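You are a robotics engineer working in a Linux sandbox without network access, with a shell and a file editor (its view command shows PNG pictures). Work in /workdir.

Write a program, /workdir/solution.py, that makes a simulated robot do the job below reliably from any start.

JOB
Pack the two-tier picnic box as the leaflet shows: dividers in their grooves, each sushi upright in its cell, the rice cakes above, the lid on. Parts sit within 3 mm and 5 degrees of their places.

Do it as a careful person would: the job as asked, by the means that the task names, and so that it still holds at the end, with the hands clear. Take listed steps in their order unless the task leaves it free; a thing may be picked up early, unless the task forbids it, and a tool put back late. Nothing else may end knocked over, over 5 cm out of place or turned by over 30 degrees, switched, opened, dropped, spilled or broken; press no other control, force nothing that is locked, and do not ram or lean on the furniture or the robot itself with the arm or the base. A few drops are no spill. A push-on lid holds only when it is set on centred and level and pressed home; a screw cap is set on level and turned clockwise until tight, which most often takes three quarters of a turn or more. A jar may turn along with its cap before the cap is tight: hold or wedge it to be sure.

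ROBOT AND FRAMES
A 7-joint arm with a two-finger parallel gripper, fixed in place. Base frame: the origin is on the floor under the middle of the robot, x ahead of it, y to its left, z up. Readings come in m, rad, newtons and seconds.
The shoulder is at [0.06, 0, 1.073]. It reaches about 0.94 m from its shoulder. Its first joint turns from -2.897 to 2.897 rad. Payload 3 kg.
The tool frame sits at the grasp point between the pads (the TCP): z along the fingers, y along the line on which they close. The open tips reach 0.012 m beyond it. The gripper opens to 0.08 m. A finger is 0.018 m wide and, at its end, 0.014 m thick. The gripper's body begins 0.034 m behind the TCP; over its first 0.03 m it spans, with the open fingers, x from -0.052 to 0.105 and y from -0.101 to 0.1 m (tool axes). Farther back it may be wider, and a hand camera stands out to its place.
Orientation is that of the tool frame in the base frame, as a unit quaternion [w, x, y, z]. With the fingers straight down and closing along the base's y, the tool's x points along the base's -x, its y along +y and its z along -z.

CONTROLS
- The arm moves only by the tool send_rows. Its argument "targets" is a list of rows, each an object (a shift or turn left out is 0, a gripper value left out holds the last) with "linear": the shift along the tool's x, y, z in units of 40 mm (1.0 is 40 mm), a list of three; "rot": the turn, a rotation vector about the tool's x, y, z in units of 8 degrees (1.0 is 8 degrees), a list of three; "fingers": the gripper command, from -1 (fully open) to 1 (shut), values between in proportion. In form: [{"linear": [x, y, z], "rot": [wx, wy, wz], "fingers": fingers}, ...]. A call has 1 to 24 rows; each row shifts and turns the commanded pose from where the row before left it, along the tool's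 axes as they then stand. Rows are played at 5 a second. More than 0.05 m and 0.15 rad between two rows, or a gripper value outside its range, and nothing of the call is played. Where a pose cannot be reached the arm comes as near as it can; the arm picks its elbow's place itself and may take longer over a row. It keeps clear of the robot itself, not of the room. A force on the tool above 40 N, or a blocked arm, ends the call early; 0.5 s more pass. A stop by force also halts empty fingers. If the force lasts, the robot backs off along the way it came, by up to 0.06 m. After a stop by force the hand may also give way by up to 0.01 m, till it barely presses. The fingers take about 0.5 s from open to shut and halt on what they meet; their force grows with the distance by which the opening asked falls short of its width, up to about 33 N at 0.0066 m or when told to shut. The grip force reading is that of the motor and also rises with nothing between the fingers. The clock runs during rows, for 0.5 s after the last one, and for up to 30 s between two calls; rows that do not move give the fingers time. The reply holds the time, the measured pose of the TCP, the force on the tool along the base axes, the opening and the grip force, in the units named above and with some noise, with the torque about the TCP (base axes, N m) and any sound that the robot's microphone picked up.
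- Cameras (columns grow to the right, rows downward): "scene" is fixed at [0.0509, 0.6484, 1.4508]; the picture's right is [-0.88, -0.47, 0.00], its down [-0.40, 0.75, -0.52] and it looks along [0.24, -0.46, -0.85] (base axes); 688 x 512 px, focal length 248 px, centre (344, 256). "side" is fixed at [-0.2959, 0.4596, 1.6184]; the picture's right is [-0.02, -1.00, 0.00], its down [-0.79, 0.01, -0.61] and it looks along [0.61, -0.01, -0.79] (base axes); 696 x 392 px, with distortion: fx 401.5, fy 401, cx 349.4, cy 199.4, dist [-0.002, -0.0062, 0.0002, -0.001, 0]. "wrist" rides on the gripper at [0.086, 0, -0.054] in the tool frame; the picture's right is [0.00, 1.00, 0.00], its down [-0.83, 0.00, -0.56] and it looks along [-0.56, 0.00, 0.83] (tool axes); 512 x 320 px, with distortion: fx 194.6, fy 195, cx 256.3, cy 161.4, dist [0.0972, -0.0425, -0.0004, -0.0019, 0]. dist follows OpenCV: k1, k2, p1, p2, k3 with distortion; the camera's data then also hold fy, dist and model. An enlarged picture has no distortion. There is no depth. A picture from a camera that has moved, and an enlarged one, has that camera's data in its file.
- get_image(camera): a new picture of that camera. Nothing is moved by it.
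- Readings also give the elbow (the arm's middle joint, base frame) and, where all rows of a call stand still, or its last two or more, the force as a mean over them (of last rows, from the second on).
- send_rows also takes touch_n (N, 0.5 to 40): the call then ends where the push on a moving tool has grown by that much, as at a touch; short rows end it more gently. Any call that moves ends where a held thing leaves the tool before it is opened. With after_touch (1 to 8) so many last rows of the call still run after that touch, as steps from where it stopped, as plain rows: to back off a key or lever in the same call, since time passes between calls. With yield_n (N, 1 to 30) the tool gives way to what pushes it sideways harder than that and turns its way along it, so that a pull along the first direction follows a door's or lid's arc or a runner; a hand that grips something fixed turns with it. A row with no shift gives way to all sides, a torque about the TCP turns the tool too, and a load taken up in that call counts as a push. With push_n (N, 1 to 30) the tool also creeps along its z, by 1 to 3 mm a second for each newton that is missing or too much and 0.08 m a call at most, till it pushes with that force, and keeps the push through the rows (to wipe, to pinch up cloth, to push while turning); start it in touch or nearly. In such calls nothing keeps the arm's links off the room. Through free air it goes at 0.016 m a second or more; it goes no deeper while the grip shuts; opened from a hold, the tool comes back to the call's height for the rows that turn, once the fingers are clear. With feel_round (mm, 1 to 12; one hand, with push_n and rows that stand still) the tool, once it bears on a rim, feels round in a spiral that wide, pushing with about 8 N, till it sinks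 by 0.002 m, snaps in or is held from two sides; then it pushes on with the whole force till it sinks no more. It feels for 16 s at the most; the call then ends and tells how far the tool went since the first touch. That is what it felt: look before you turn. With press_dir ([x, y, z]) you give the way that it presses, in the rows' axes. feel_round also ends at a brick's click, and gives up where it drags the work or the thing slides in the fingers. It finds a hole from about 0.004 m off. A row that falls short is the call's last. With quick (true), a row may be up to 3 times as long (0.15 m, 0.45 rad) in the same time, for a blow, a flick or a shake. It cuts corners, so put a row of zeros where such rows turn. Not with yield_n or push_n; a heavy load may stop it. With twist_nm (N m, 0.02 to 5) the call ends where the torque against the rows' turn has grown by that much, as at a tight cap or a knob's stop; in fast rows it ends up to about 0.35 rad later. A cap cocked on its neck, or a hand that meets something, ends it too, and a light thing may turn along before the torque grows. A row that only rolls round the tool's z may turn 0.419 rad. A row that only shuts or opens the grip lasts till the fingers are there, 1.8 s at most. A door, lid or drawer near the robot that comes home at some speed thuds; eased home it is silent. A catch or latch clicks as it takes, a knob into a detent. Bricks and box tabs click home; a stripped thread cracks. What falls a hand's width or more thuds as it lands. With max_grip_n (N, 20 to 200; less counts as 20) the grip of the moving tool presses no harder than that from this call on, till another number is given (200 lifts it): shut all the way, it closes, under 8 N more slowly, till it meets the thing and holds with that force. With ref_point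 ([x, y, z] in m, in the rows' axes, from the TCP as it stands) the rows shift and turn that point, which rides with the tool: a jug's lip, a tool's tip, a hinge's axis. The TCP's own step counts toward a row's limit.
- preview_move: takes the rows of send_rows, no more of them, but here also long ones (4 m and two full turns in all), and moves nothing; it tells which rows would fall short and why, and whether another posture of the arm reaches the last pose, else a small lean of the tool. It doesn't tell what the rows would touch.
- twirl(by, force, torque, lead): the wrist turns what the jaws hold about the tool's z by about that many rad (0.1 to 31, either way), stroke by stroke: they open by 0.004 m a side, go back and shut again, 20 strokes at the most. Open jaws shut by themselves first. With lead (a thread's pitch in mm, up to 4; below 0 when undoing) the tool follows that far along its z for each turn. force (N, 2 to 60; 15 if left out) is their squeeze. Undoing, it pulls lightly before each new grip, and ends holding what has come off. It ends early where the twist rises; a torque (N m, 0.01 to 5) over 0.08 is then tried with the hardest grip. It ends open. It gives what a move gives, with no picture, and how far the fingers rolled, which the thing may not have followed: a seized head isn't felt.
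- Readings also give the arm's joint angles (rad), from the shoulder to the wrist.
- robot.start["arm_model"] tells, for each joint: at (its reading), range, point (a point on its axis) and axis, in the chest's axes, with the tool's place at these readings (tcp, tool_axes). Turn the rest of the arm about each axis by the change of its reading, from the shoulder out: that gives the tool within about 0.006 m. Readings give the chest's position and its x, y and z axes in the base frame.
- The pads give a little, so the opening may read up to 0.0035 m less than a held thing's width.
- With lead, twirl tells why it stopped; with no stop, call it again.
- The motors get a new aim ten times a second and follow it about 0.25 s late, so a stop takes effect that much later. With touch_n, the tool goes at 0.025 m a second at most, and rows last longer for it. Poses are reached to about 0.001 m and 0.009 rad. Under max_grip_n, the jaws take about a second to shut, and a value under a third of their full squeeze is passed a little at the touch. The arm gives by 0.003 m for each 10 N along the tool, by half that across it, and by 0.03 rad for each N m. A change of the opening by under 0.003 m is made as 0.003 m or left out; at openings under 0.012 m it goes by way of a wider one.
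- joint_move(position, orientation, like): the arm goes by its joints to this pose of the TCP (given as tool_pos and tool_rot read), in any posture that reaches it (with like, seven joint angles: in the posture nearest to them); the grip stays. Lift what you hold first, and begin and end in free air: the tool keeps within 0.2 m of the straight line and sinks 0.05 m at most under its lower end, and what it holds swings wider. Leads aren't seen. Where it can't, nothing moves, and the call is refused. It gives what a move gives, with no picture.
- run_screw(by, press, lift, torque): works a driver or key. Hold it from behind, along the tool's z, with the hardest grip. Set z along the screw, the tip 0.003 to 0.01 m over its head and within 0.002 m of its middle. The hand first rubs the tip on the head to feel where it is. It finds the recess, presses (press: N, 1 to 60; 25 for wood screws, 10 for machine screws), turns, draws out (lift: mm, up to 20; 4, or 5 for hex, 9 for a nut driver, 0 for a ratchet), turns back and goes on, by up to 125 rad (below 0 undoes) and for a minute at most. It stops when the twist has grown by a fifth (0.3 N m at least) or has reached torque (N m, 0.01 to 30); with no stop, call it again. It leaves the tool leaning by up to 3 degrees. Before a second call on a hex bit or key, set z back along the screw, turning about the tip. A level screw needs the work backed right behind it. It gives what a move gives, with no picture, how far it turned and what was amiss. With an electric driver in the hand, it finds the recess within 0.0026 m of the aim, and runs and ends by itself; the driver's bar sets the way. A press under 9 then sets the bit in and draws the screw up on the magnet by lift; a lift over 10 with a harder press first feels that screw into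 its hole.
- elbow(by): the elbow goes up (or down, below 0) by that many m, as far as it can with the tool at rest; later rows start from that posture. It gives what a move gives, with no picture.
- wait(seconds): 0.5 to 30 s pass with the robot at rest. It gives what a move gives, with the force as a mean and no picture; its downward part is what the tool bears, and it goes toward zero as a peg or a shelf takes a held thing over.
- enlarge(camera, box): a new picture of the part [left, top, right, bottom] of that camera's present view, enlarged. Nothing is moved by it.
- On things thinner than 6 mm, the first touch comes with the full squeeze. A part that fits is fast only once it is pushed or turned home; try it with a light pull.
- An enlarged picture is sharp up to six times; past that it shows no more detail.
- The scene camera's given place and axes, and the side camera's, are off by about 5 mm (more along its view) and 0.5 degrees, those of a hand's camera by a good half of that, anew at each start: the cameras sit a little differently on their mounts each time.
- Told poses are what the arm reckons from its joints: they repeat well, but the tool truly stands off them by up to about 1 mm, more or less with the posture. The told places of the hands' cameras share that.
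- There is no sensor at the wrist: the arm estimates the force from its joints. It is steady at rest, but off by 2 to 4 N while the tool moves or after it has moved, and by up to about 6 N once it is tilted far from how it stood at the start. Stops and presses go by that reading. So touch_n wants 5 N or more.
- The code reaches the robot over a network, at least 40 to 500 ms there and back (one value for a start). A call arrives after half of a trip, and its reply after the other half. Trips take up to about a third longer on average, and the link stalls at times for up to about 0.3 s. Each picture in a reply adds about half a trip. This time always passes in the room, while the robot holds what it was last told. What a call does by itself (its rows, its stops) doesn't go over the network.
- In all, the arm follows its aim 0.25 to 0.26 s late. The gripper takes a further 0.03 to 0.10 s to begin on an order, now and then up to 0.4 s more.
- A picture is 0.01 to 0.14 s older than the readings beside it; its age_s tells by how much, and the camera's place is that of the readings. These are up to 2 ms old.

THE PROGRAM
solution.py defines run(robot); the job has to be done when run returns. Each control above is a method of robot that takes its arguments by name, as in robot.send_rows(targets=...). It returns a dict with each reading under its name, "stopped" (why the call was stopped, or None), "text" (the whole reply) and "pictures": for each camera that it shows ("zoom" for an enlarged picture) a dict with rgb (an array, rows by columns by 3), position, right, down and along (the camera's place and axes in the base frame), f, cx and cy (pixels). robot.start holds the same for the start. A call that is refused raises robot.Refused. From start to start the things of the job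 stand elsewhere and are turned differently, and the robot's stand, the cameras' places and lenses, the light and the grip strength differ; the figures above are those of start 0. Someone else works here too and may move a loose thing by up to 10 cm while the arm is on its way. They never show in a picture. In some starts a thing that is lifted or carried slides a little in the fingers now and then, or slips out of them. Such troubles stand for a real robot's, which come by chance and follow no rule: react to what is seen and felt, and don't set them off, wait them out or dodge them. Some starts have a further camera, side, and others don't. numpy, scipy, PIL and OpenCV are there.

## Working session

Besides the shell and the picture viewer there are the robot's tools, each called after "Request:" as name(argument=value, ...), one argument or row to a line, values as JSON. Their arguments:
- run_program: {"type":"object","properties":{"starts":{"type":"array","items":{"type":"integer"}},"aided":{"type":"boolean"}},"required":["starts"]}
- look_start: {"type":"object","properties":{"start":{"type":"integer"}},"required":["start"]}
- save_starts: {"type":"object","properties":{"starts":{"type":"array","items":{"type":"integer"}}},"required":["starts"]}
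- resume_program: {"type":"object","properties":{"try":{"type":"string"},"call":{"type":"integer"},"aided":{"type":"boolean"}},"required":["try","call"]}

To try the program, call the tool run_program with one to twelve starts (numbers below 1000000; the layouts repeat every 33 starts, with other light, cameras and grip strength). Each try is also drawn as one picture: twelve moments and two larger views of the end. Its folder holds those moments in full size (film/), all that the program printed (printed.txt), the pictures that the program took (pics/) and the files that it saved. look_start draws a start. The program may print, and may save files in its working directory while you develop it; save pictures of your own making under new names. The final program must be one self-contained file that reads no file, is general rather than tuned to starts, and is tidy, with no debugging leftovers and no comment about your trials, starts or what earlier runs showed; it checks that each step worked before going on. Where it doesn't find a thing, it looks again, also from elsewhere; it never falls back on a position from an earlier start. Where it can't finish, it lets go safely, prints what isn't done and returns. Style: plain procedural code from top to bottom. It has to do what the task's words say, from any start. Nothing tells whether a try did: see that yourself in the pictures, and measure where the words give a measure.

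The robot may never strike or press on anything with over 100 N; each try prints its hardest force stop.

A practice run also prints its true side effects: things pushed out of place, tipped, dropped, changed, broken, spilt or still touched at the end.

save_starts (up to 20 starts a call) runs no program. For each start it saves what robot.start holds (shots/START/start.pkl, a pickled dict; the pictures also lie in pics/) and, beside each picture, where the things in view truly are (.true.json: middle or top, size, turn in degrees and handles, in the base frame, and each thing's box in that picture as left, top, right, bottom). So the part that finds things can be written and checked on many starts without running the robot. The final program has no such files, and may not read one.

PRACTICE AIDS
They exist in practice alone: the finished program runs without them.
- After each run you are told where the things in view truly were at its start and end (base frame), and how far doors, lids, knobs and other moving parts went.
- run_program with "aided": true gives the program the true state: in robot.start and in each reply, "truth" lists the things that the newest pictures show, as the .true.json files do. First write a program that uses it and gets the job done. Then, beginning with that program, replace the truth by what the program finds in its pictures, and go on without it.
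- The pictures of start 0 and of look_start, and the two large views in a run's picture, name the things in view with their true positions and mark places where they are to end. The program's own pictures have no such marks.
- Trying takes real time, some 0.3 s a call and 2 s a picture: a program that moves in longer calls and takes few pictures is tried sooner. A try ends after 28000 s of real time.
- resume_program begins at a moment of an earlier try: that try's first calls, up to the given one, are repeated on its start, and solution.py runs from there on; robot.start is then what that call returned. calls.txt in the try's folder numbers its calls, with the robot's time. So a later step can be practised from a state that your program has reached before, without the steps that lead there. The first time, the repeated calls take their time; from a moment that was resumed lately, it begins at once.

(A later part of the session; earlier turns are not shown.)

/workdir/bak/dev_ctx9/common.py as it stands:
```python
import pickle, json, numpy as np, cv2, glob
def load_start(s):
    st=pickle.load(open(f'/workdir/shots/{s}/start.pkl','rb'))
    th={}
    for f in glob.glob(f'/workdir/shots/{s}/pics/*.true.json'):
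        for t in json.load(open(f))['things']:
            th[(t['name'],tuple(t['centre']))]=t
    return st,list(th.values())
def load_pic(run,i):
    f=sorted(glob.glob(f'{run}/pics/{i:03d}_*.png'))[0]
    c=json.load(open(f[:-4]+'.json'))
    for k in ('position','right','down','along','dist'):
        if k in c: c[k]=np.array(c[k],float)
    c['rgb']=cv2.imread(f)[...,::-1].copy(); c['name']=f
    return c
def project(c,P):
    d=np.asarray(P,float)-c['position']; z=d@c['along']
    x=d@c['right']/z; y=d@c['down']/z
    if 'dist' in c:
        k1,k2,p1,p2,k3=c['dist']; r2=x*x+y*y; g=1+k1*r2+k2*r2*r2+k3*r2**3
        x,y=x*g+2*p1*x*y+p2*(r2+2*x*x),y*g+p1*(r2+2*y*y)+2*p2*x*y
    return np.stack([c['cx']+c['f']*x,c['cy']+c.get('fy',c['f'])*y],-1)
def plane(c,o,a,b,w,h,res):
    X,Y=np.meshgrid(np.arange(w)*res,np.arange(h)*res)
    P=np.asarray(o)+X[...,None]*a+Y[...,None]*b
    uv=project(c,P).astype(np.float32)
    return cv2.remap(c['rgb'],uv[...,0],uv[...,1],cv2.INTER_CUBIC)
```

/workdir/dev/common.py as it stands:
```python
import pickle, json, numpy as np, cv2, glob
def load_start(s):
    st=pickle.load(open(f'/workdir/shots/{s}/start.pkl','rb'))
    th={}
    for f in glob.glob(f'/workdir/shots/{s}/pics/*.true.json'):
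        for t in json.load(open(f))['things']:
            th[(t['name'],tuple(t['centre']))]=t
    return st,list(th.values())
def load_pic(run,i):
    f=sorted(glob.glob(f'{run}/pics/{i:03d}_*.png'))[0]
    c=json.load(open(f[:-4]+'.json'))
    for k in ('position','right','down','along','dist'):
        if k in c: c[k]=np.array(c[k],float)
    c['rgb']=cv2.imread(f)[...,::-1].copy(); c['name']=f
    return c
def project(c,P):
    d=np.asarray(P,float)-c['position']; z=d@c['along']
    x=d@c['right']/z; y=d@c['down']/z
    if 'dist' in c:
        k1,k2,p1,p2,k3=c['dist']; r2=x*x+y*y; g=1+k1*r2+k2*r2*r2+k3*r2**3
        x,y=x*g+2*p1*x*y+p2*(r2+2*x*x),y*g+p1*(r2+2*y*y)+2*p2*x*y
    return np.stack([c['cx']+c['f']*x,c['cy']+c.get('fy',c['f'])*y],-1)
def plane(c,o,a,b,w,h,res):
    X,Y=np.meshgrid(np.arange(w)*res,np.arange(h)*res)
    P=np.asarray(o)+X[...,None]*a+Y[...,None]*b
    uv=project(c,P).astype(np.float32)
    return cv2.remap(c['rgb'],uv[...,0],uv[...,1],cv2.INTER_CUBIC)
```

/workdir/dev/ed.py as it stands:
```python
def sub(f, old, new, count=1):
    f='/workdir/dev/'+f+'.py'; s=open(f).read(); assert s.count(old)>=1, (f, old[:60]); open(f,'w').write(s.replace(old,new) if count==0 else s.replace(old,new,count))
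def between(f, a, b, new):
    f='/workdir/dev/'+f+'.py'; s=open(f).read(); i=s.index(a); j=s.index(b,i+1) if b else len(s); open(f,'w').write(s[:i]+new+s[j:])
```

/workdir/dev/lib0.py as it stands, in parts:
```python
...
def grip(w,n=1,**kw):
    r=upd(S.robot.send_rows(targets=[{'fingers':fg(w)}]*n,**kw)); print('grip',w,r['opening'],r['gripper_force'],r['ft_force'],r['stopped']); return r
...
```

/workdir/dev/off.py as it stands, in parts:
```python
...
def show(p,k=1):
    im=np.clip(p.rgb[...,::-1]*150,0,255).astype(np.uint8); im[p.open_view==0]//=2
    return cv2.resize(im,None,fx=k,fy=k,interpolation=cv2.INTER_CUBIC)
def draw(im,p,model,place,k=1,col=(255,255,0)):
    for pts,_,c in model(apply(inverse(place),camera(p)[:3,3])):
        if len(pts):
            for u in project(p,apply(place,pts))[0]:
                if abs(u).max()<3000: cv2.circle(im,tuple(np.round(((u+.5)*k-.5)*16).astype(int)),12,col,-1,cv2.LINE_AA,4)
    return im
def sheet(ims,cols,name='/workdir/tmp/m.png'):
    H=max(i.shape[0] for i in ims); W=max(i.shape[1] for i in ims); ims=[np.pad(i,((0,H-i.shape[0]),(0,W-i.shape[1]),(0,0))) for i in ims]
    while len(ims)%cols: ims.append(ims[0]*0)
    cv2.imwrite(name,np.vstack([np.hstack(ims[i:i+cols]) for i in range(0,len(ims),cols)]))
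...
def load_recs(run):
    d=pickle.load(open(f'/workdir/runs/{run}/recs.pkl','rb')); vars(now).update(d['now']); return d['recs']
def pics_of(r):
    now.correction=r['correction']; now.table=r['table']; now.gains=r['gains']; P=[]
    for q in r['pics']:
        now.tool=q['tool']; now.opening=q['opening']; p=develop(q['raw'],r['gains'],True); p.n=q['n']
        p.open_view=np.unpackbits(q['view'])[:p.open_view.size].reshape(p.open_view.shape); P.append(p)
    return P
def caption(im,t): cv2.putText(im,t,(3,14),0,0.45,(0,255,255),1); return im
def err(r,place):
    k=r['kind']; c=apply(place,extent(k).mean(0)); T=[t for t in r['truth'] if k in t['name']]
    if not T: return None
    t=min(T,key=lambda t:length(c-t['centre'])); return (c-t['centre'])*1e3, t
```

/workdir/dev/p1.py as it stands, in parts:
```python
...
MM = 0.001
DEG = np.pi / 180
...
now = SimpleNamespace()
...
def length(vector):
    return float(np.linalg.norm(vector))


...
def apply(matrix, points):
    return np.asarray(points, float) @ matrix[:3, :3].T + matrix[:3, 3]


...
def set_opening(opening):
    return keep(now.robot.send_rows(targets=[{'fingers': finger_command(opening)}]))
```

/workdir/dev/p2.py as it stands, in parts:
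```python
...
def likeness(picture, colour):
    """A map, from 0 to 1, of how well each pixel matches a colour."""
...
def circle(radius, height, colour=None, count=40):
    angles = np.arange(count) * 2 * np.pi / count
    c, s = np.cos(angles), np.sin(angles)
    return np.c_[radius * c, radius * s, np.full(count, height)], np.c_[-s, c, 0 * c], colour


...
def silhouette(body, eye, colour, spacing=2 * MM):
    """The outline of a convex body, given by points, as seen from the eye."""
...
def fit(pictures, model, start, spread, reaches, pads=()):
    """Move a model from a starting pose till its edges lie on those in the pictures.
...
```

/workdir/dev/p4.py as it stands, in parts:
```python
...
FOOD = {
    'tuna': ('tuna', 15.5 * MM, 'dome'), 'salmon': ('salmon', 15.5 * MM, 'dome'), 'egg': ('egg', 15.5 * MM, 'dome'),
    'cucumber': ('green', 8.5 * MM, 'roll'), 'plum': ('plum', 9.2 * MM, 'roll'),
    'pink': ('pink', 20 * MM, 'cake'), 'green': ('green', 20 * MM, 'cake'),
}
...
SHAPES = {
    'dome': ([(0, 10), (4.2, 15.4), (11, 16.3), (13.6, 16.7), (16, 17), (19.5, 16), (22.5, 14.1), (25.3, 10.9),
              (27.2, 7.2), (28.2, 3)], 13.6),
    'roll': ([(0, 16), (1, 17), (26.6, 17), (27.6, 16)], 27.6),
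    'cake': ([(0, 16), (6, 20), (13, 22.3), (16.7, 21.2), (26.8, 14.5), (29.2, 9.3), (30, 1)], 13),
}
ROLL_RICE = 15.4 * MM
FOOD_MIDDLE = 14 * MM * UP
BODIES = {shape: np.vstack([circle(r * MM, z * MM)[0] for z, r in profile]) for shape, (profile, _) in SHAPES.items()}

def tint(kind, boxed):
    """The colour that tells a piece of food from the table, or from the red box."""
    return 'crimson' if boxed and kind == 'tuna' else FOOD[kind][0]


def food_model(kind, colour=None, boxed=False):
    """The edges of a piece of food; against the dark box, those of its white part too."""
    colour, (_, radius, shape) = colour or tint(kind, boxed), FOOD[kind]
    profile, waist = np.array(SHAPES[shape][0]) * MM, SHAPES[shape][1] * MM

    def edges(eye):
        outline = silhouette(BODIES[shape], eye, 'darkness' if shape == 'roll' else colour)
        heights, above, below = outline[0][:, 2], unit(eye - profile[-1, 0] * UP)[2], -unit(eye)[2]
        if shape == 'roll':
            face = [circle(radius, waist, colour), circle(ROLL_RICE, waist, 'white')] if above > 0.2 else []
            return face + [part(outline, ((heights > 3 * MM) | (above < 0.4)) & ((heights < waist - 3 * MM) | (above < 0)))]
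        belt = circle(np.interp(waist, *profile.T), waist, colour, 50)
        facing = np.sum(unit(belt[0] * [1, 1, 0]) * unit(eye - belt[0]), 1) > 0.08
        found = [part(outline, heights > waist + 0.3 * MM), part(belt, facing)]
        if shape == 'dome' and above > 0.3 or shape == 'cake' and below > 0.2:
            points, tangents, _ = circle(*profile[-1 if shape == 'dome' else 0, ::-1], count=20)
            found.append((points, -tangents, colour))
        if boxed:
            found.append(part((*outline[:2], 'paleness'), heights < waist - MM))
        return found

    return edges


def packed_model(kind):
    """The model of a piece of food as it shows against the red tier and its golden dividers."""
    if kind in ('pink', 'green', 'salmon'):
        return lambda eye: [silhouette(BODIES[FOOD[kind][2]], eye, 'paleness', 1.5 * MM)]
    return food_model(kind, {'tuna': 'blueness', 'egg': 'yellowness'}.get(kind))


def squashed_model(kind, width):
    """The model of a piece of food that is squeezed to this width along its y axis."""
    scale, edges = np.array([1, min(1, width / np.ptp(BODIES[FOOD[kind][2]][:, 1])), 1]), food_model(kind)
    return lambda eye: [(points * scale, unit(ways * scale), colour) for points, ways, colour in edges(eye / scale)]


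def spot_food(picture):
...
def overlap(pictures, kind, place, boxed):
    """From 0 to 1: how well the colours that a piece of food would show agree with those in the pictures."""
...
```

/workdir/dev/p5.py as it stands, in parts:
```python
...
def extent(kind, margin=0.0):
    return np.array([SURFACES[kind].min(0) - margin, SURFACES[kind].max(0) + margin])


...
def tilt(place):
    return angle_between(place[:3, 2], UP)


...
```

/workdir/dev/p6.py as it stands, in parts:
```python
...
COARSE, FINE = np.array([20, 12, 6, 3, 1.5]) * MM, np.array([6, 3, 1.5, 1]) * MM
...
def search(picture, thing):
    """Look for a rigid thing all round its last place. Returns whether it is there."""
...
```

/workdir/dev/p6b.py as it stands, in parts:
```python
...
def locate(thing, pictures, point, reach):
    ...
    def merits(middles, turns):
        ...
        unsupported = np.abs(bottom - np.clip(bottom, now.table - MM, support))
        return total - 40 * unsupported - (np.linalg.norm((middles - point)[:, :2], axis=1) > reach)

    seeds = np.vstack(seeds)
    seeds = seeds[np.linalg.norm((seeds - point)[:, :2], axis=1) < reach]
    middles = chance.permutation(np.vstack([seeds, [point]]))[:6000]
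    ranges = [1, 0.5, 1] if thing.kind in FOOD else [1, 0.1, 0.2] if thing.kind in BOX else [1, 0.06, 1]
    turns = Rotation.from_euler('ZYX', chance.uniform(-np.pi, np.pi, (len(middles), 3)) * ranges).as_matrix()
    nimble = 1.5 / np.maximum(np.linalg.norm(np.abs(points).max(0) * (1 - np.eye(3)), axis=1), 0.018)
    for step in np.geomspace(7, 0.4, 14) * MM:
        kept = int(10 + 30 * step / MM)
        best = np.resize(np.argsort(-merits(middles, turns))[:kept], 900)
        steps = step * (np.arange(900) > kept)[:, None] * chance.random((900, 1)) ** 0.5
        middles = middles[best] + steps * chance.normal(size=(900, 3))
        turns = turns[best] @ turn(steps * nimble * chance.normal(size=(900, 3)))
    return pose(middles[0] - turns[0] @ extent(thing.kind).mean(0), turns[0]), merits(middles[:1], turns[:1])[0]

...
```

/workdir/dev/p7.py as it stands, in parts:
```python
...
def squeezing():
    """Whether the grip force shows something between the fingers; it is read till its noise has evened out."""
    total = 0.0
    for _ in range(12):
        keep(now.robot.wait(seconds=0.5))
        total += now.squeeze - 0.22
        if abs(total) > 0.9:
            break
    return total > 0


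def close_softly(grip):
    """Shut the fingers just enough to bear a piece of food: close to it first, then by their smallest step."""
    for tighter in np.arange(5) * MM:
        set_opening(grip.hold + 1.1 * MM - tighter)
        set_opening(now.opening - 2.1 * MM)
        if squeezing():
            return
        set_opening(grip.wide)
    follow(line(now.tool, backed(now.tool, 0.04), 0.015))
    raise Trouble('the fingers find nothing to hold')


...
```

```bash
cd /workdir && cat > tmp/t60.py <<'E'
import sys; sys.path.insert(0,'dev')
from off import *
R=load_recs('041_start75'); ims=[]
for r in R:
    if r.get('kind')=='tuna' and 431<r['t']<460 and r['tag'] in('inspect','food'):
        for p in pics_of(r):
            ims.append(caption(show(p),f"{r['tag']} {r['share']:.2f}"))
            for c in ('blueness','crimson'):
                m=likeness(p,c); m=np.clip(m*200+(128 if c=='blueness' else 0),0,255).astype(np.uint8); ims.append(caption(np.dstack([m]*3),c))
sheet(ims,3)
E
python3 tmp/t60.py
```

```text
(no output)
```

View /workdir/tmp/m.png

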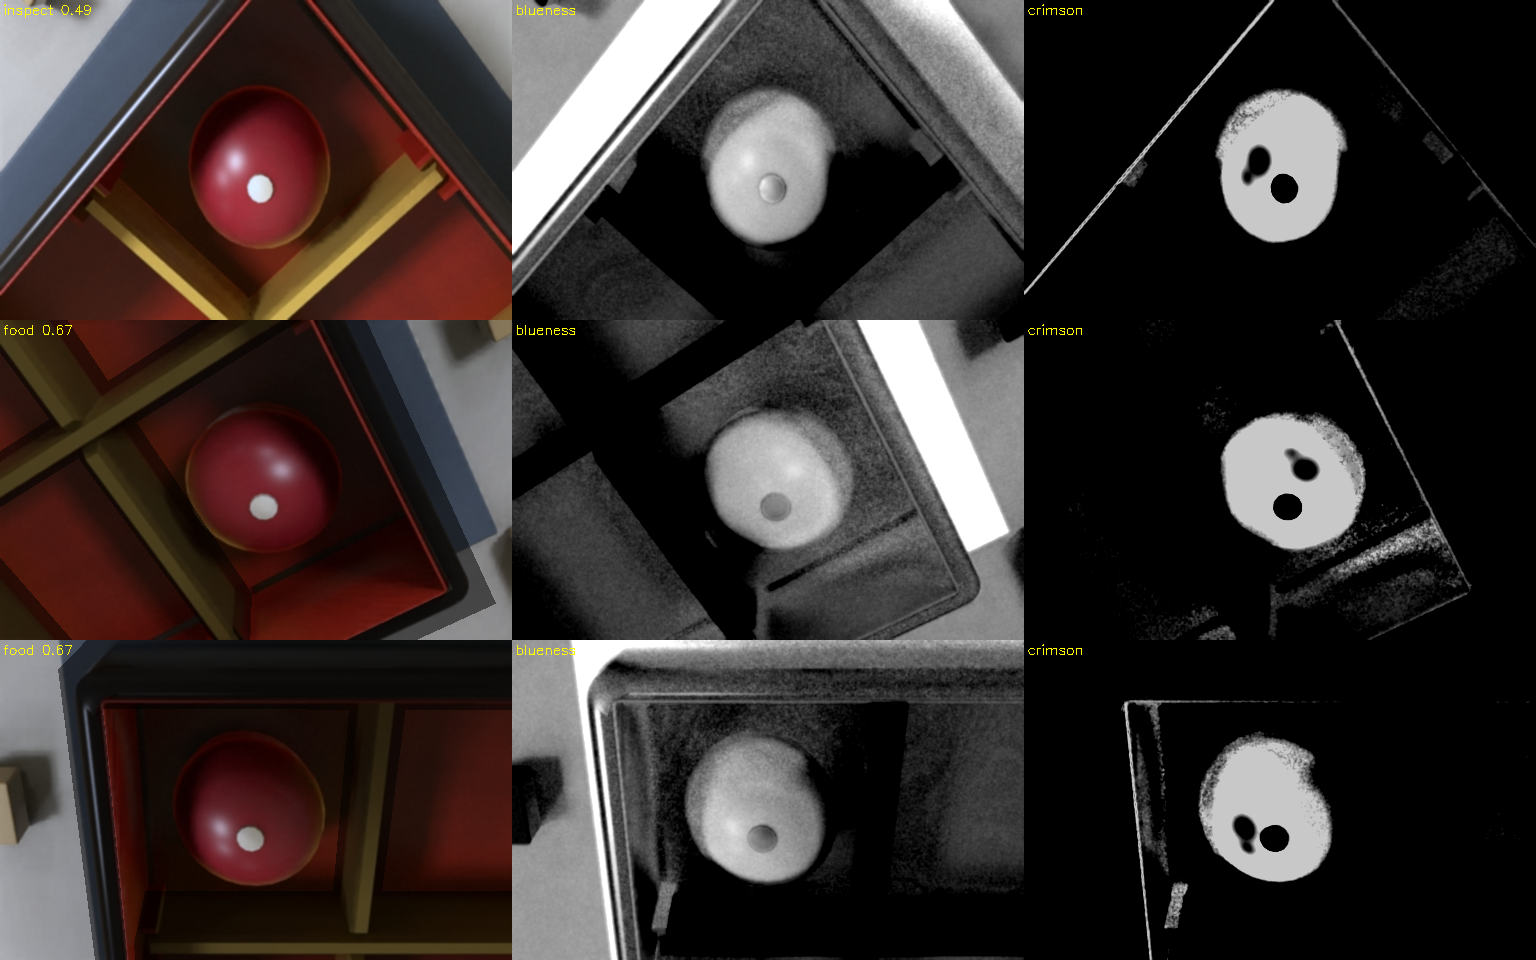

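```bash
cd /workdir && cat > tmp/t61.py <<'E'
import re,glob,numpy as np,collections
D=collections.defaultdict(list)
for f in sorted(glob.glob('runs/0[34][0-9]_start*/log.txt')):
    if int(f[5:8])<33: continue
    for l in open(f):
        m=re.search(r'fit inspect (\w+) share (\S+) .*?(?:ERR\[(.*?)\] tilt(\d+))?(?: dyaw.*)?$',l)
        if m: D[m[1]].append((float(m[2]),np.hypot(*np.array(m[3].split(),float)[:2]) if m[3] else np.nan,int(m[4] or -1),f[5:16]))
for k,v in D.items():
    s=np.array([x[0] for x in v]); e=np.array([x[1] for x in v])
    print(k,len(v),'share',np.round(np.percentile(s,[0,2,10,50]),2),'err',np.round(np.nanpercentile(e,[50,90,99]),1) if np.isfinite(e).any() else '', [(x[0],x[2],x[3]) for x in sorted(v)[:4] if x[0]<0.6])
E
python3 tmp/t61.py
```

```text
long 61 share [0.78 0.78 0.85 0.89] err [1.1 2.  2.8] []
short 57 share [0.66 0.68 0.72 0.84] err [1.2 2.  2.5] []
tuna 98 share [0.49 0.56 0.69 0.82] err [1.4 2.2 2.5] [(0.49, 0, '041_start75'), (0.55, 0, '041_start75'), (0.56, 0, '041_start75'), (0.56, 0, '041_start66')]
salmon 84 share [0.45 0.52 0.62 0.82] err [1.4 2.4 2.7] [(0.45, 0, '041_start67'), (0.48, 0, '038_start13'), (0.54, 0, '038_start13'), (0.54, 0, '041_start72')]
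plum 32 share [0.7  0.7  0.7  0.72] err  []
cucumber 61 share [0.51 0.57 0.71 0.79] err [0.9 2.  2.4] [(0.51, 0, '041_start72'), (0.57, 0, '039_start66'), (0.58, 0, '041_start84')]
egg 59 share [0.68 0.68 0.71 0.79] err [1.2 1.9 2.2] []
upper 20 share [0.69 0.72 0.88 1.  ] err [1.1 1.6 1.8] []
plain 22 share [0.82 0.83 0.86 0.89] err [1.4 1.8 1.9] []
pink 66 share [0.6  0.63 0.69 0.77] err  []
green 57 share [0.68 0.68 0.74 0.8 ] err  []
lid 20 share [0.59 0.62 0.69 0.79] err [1.3 1.7 2.1] [(0.59, 0, '039_start69')]
```

```bash
cd /workdir && cat > tmp/t62.py <<'E'
import sys,glob,os; sys.path.insert(0,'dev')
from off import *
out=[]
for f in sorted(glob.glob('runs/0[34][0-9]_start*/recs.pkl')):
    run=f.split('/')[1]
    if int(run[:3])<33: continue
    try: R=load_recs(run)
    except Exception as e: continue
    last=None
    for r in R:
        if r['tag']=='refit': last=r
        if r['tag']=='inspect' and r['kind'] in FOOD:
            r['run']=run; r['host']=last['place']; r['hostkind']=last['kind']; r['hosttruth']=last['truth']; out.append(r)
pickle.dump(out,open('tmp/inspects.pkl','wb')); print(len(out))
vars(now).update(pickle.load(open('runs/041_start75/recs.pkl','rb'))['now'])
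ims=[]
for r in sorted(out,key=lambda r:r['share'])[:12]:
    p=pics_of(r)[0]; ims.append(caption(draw(show(p),p,packed_model(r['kind']),r['place']),f"{r['run']} {r['kind']} {r['share']:.2f}")[:,76:436])
sheet(ims,4)
E
python3 tmp/t62.py
```

```text
436
```

View /workdir/tmp/m.png

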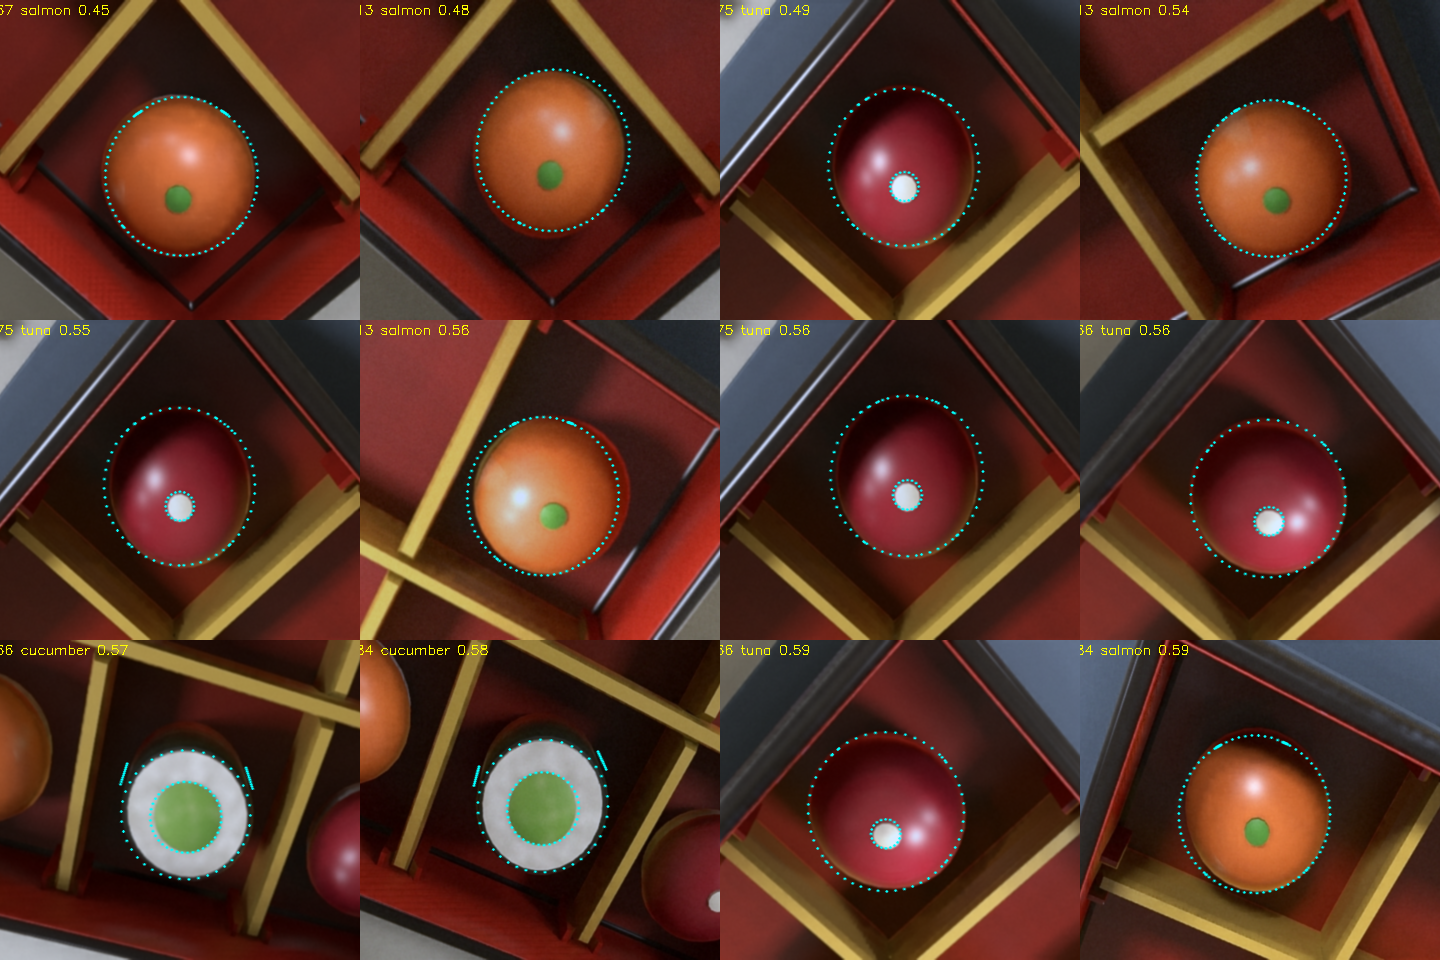

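```bash
cd /workdir && cat > tmp/t63.py <<'E'
import sys,glob,os; sys.path.insert(0,'dev')
from off import *
out=pickle.load(open('tmp/inspects.pkl','rb'))
vars(now).update(pickle.load(open('runs/041_start75/recs.pkl','rb'))['now'])
DOT={'tuna':'paleness','salmon':'green','egg':'darkness'}
def m2(kind,dot_only=False):
    shape=FOOD[kind][2]
    if shape=='roll': return lambda eye:[circle(FOOD[kind][1],27.6*MM,FOOD[kind][0]),circle(ROLL_RICE,27.6*MM,'white')]
    if shape=='cake': return packed_model(kind)
    return lambda eye:([] if dot_only else [silhouette(BODIES[shape],eye,{'tuna':'blueness','egg':'yellowness'}.get(kind,'paleness'),3*MM)])+[circle(3*MM,28.2*MM,DOT[kind],30)]
import collections
D=collections.defaultdict(list); ims=[]
for r in out:
    k=r['kind']
    if k in('pink','green','plum'): continue
    P=pics_of(r); e0=err(r,r['place'])
    if e0 is None: continue
    T=[t for t in r['hosttruth'] if r['hostkind'] in t['name']]
    if not T: continue
    eh=(apply(r['host'],extent('lower').mean(0))-T[0]['centre'])*1e3
    res=[(r['share'],*(e0[0]-eh)[:2])]
    for do in (False,True):
        pl,s=fit(P,m2(k,do),r['start'],[10*MM,10*MM,0,0,0,0],np.r_[10*MM,FINE]); res.append((s,*(err(r,pl)[0]-eh)[:2]))
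    D[k].append(res)
    if k=='egg' and len(ims)<4: ims.append(draw(show(P[0]),P[0],m2(k),pl))
for k,v in D.items():
    v=np.array(v)
    for i in range(3): print(k,i,np.percentile(v[:,i,0],[0,2,10,50]).round(2),np.percentile(np.hypot(v[:,i,1],v[:,i,2]),[50,90,100]).round(2))
sheet(ims,4)
E
python3 tmp/t63.py
```

```text
tuna 0 [0.49 0.56 0.68 0.83] [0.73 1.46 1.93]
tuna 1 [0.67 0.7  0.73 0.88] [0.81 1.49 1.91]
tuna 2 [0.37 1.   1.   1.  ] [0.86 1.42 9.71]
salmon 0 [0.45 0.51 0.62 0.82] [1.17 1.8  2.27]
salmon 1 [0.47 0.51 0.57 0.71] [1.05 1.71 1.99]
salmon 2 [1. 1. 1. 1.] [0.97 1.51 1.89]
cucumber 0 [0.57 0.58 0.77 0.79] [0.71 1.06 1.46]
cucumber 1 [0.7  0.76 0.92 1.  ] [0.7 1.1 1.4]
cucumber 2 [0.7  0.76 0.92 1.  ] [0.7 1.1 1.4]
egg 0 [0.68 0.68 0.71 0.79] [0.69 1.28 1.72]
egg 1 [0.4  0.43 0.48 0.6 ] [0.73 1.31 1.76]
egg 2 [0.   0.   0.   0.47] [0.76 1.64 2.61]
```

View /workdir/tmp/m.png

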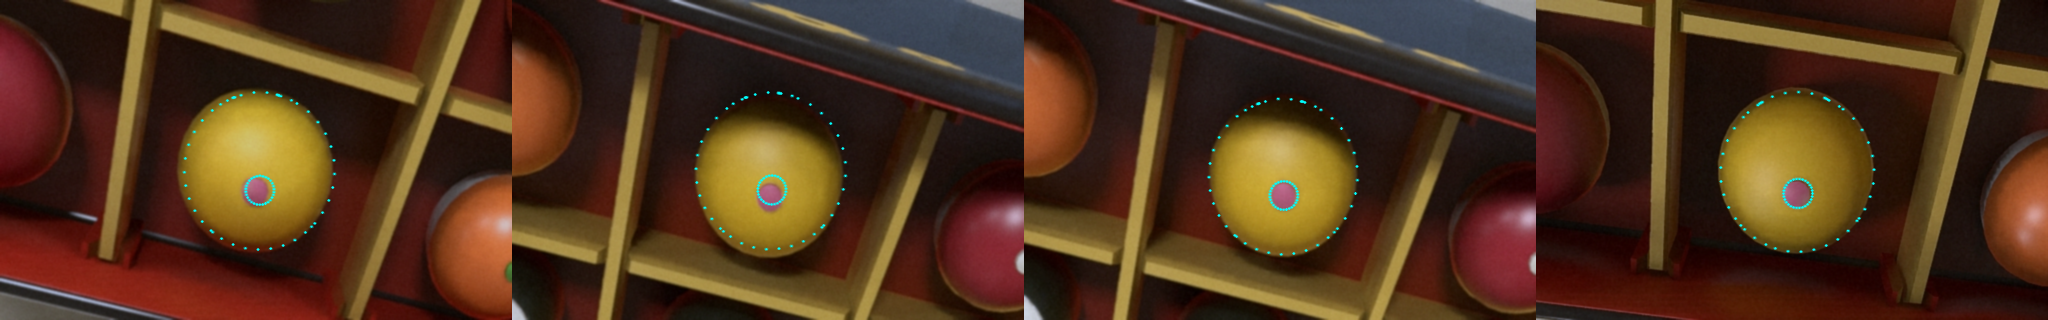

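```bash
cd /workdir && cat > tmp/e1.py <<'E'
import sys; sys.path.insert(0,'dev')
from ed import *
between('p4','def packed_model(kind):','def squashed_model','''def packed_model(kind):
    """The model of an upright piece of food as it shows against the red tier and its golden dividers."""
    colour, radius, shape = FOOD[kind]
    top, dot = np.array(SHAPES[shape][0][-1]) * MM
    if shape == 'roll':
        return lambda eye: [circle(radius, top, colour), circle(ROLL_RICE, top, 'white')]
    if shape == 'cake':
        return lambda eye: [silhouette(BODIES[shape], eye, 'paleness', 1.5 * MM)]
    flesh, garnish = DOME_COLOURS[kind]
    return lambda eye: [silhouette(BODIES[shape], eye, flesh, 5 * MM), circle(dot, top, garnish, 30)]


''')
sub('p4','''ROLL_RICE = 15.4 * MM
''','''ROLL_RICE = 15.4 * MM
DOME_COLOURS = {'tuna': ('blueness', 'paleness'), 'salmon': ('paleness', 'green'), 'egg': ('yellowness', 'blueness')}
''')
sub('p4','''def food_model(kind, colour=None, boxed=False):''','''def food_model(kind, boxed=False):''')
sub('p4','''colour or tint(kind, boxed), FOOD[kind]
    profile''','''tint(kind, boxed), FOOD[kind]
    profile''')
sub('p7','total += now.squeeze - 0.22','total += now.squeeze - 0.33')
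sub('p7','set_opening(grip.hold + 1.1 * MM - tighter)','set_opening(grip.hold + 0.85 * MM - tighter)')
sub('p6b','''    nimble = 1.5''','''    firsts = np.concatenate([merits(middles[i:i + 900], turns[i:i + 900]) for i in range(0, len(middles), 900)])
    middles, turns = (poses[np.argsort(-firsts)[:900]] for poses in (middles, turns))
    nimble = 1.5''')
E
cat dev/ed.py; python3 tmp/e1.py; cat > tmp/t64.py <<'E'
import sys,glob,os; sys.path.insert(0,'dev')
from off import *
out=pickle.load(open('tmp/inspects.pkl','rb'))
vars(now).update(pickle.load(open('runs/041_start75/recs.pkl','rb'))['now'])
import collections
D=collections.defaultdict(list)
for r in out:
    k=r['kind']; P=pics_of(r)
    pl,s=fit(P,packed_model(k),r['start'],[10*MM,10*MM,0,0,0,0],np.r_[10*MM,FINE]); D[k].append((s,length((pl-r['place'])[:3,3])*1e3))
for k,v in D.items():
    v=np.array(v); print(k,np.percentile(v[:,0],[0,2,10,50]).round(2),np.percentile(v[:,1],[50,90,100]).round(2))
E
python3 tmp/t64.py; ls runs/041_start75/pics | head -8; ls runs/041_start75/pics/*.png | wc -l; tail -1 runs/041_start75/log.txt; cat runs/041_start75/pics/$(ls runs/041_start75/pics | grep zoom.json | head -1)
```

```text
def sub(f, old, new, count=1):
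    f='/workdir/dev/'+f+'.py'; s=open(f).read(); assert s.count(old)>=1, (f, old[:60]); open(f,'w').write(s.replace(old,new) if count==0 else s.replace(old,new,count))
def between(f, a, b, new):
    f='/workdir/dev/'+f+'.py'; s=open(f).read(); i=s.index(a); j=s.index(b,i+1) if b else len(s); open(f,'w').write(s[:i]+new+s[j:])
tuna [0.7  0.73 0.8  0.89] [0.26 0.69 1.09]
salmon [0.42 0.5  0.6  0.76] [0.4  1.03 1.45]
plum [0.85 0.86 0.88 0.9 ] [0.04 0.08 0.09]
cucumber [0.7  0.76 0.92 1.  ] [0.04 0.13 0.27]
egg [0.77 0.77 0.82 0.86] [0.09 0.75 1.37]
pink [0.6  0.62 0.69 0.77] [0. 0. 0.]
green [0.68 0.68 0.74 0.8 ] [0. 0. 0.]
000_scene.json
000_scene.png
000_side.json
000_side.png
000_wrist.json
000_wrist.png
002_wrist.json
002_wrist.png
204
[2007.2 c1468 p201] END real 2213 cpu 97
{"position": [0.169, 0.4315, 1.1087], "right": [-0.9699, 0.2436, -0.0006], "down": [0.2007, 0.8004, 0.5649], "along": [0.1381, 0.5478, -0.8251], "f": 357.7, "cx": 260.5, "cy": 40.9, "age_s": 0.048}
```

```bash
cd /workdir && cat > tmp/t64.py <<'E'
import sys,glob,os; sys.path.insert(0,'dev')
from off import *
out=pickle.load(open('tmp/inspects.pkl','rb'))
vars(now).update(pickle.load(open('runs/041_start75/recs.pkl','rb'))['now'])
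L=[]
for r in out:
    k=r['kind']
    if k!='salmon': continue
    P=pics_of(r)
    pl,s=fit(P,packed_model(k),r['start'],[10*MM,10*MM,0,0,0,0],np.r_[10*MM,FINE]); L.append((s,P[0],pl,r))
ims=[]
for s,p,pl,r in sorted(L,key=lambda x:x[0])[:4]:
    ims.append(caption(draw(show(p),p,packed_model('salmon'),pl),f"{r['run']} {s:.2f}"))
for s,p,pl,r in sorted(L,key=lambda x:x[0])[:4]:
    ims.append(np.dstack([np.clip(likeness(p,'paleness')*100+150,0,255).astype(np.uint8)]*3))
for s,p,pl,r in sorted(L,key=lambda x:x[0])[:4]:
    ims.append(np.dstack([np.clip(likeness(p,'yellowness')*150+50,0,255).astype(np.uint8)]*3))
sheet([i[:,60:450] for i in ims],4)
E
python3 tmp/t64.py
```

```text
(no output)
```

View /workdir/tmp/m.png

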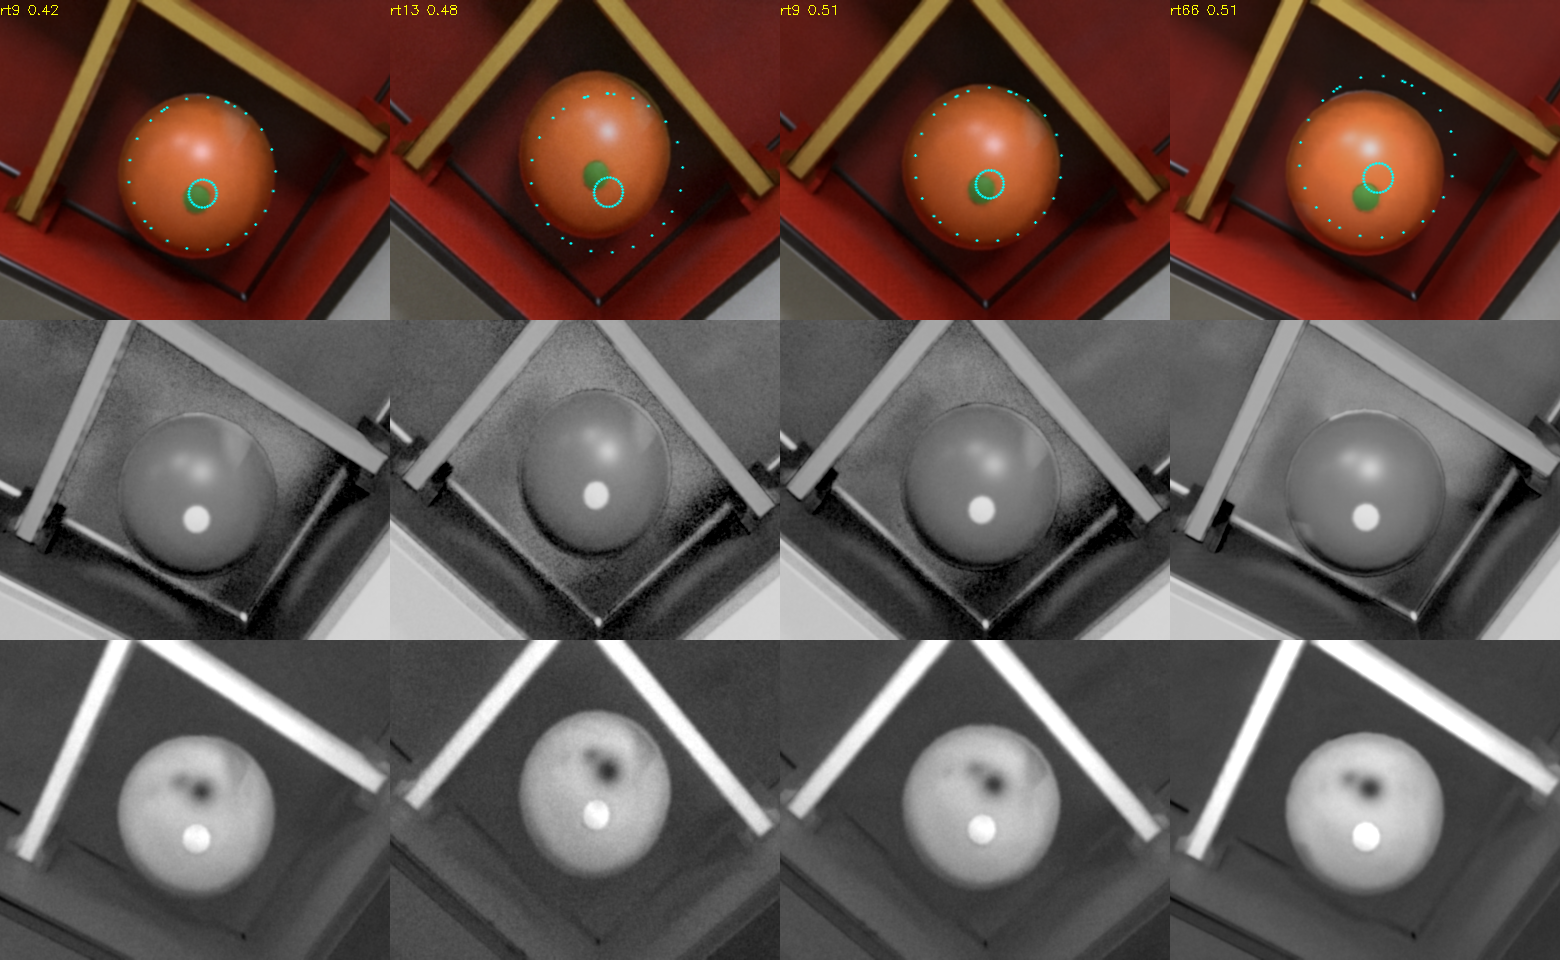

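```bash
cd /workdir && python3 - <<'E'
import sys; sys.path.insert(0,'dev')
from ed import *
sub('p4',"'salmon': ('paleness', 'green')","'salmon': ('yellowness', 'paleness')")
E
cat > tmp/t64.py <<'E'
import sys,glob,os; sys.path.insert(0,'dev')
from off import *
out=pickle.load(open('tmp/inspects.pkl','rb'))
vars(now).update(pickle.load(open('runs/041_start75/recs.pkl','rb'))['now'])
L=[]
for r in out:
    k=r['kind']
    if k!='salmon': continue
    P=pics_of(r)
    T=[t for t in r['hosttruth'] if r['hostkind'] in t['name']]
    pl,s=fit(P,packed_model(k),r['start'],[10*MM,10*MM,0,0,0,0],np.r_[10*MM,FINE])
    if T and err(r,pl): L.append((s,length((err(r,pl)[0]-(apply(r['host'],extent('lower').mean(0))-T[0]['centre'])*1e3)[:2])))
v=np.array(L); print(np.percentile(v[:,0],[0,2,10,50]).round(2),np.percentile(v[:,1],[50,90,100]).round(2))
E
python3 tmp/t64.py
cat > tmp/t65.py <<'E'
import sys,glob,os; sys.path.insert(0,'dev')
from off import *
out=[]
for f in sorted(glob.glob('runs/0[234][0-9]_start*/recs.pkl')):
    run=f.split('/')[1]
    if int(run[:3])<28: continue
    try: R=load_recs(run)
    except Exception as e: continue
    prev=None
    for r in R:
        if r['tag']=='food' and (prev=='locate' or r['share']<0.7):
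            r['run']=run; r['leaflet']=getattr(now,'leaflet',None); r['sought']=prev=='locate'; out.append(r)
        prev=r['tag']
pickle.dump(out,open('tmp/foods.pkl','wb')); print(len(out))
E
python3 tmp/t65.py; ls -la tmp/foods.pkl
```

```text
[0.67 0.7  0.74 0.81] [1.01 1.5  2.  ]
298
-rw-r--r-- 1 agent agent 308248433 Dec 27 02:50 tmp/foods.pkl
```

```bash
cd /workdir && cat > tmp/t66.py <<'E'
import sys,glob,os; sys.path.insert(0,'dev')
from off import *
out=pickle.load(open('tmp/foods.pkl','rb'))
vars(now).update(pickle.load(open('runs/041_start75/recs.pkl','rb'))['now'])
ims=[]; rows=[]
for i,r in enumerate(out):
    k=r['kind']
    if FOOD[k][2]!='roll' or r['share']<0.5: continue
    P=pics_of(r); b=r.get('boxed',False)
    s=fit(P,food_model(k,b),r['place'],np.zeros(6),[MM])[1]; o=overlap(P,k,r['place'],b)
    e=err(r,r['place']); c=apply(r['place'],FOOD_MIDDLE)
    rows.append((r['run'],k[:3],int(b),round(r['share'],2),round(s,2),round(o,2),round((c[2]-r['table'])*1e3),round(tilt(r['place'])/DEG),None if e is None else round(length(e[0])),i))
for x in rows: print(*x)
E
python3 tmp/t66.py | awk '{print}' | column -c 200
```

```text
bash: column: command not found
```

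```bash
cd /workdir && python3 tmp/t66.py | sed 's/_start/_/' | paste - - - 
```

```text
038_13 cuc 0 0.76 0.64 0.77 25 0 2 98	038_13 cuc 0 0.79 0.63 0.87 20 28 2 99	038_45 plu 0 0.86 0.85 0.82 15 0 None 179
038_45 cuc 0 0.93 0.92 0.88 25 0 1 180	038_9 plu 0 0.81 0.7 0.81 15 0 None 185	038_9 cuc 0 0.93 0.81 0.93 15 0 2 186
038_9 cuc 0 0.88 0.84 0.85 24 0 2 187	039_66 cuc 0 0.85 0.66 0.9 13 0 2 192	041_67 cuc 0 0.82 0.71 0.88 19 22 1 198
041_67 cuc 0 0.79 0.6 0.89 19 25 1 199	041_67 cuc 0 0.72 0.48 0.86 83 147 257 201	041_67 cuc 0 0.64 0.76 0.59 84 90 247 204
041_67 cuc 0 0.59 0.34 0.75 31 170 267 205	041_67 cuc 0 0.61 0.36 0.79 21 105 267 208	041_67 cuc 0 0.59 0.28 0.84 30 90 266 211
041_67 cuc 0 0.58 0.28 0.79 27 116 265 213	041_67 cuc 0 0.79 0.47 0.97 27 60 262 214	041_67 cuc 0 0.53 0.23 0.76 30 120 265 215
041_67 cuc 0 0.55 0.25 0.79 29 126 265 218	041_67 cuc 0 0.58 0.28 0.8 36 133 263 219	041_67 cuc 0 0.62 0.34 0.81 29 95 269 222
041_67 cuc 0 0.59 0.28 0.84 26 105 278 225	041_67 cuc 0 0.64 0.38 0.8 20 165 271 228	041_67 cuc 0 0.55 0.36 0.66 19 89 269 231
041_67 cuc 0 0.51 0.38 0.59 31 151 165 232	041_67 cuc 0 0.58 0.3 0.79 21 159 271 233	041_67 cuc 0 0.61 0.32 0.82 32 113 269 235
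041_67 cuc 0 0.57 0.23 0.83 27 122 269 238	041_67 cuc 0 0.75 0.4 0.94 21 66 269 241	041_67 cuc 0 0.73 0.39 0.94 38 56 267 244
041_67 cuc 0 0.62 0.31 0.83 31 113 269 246		
```

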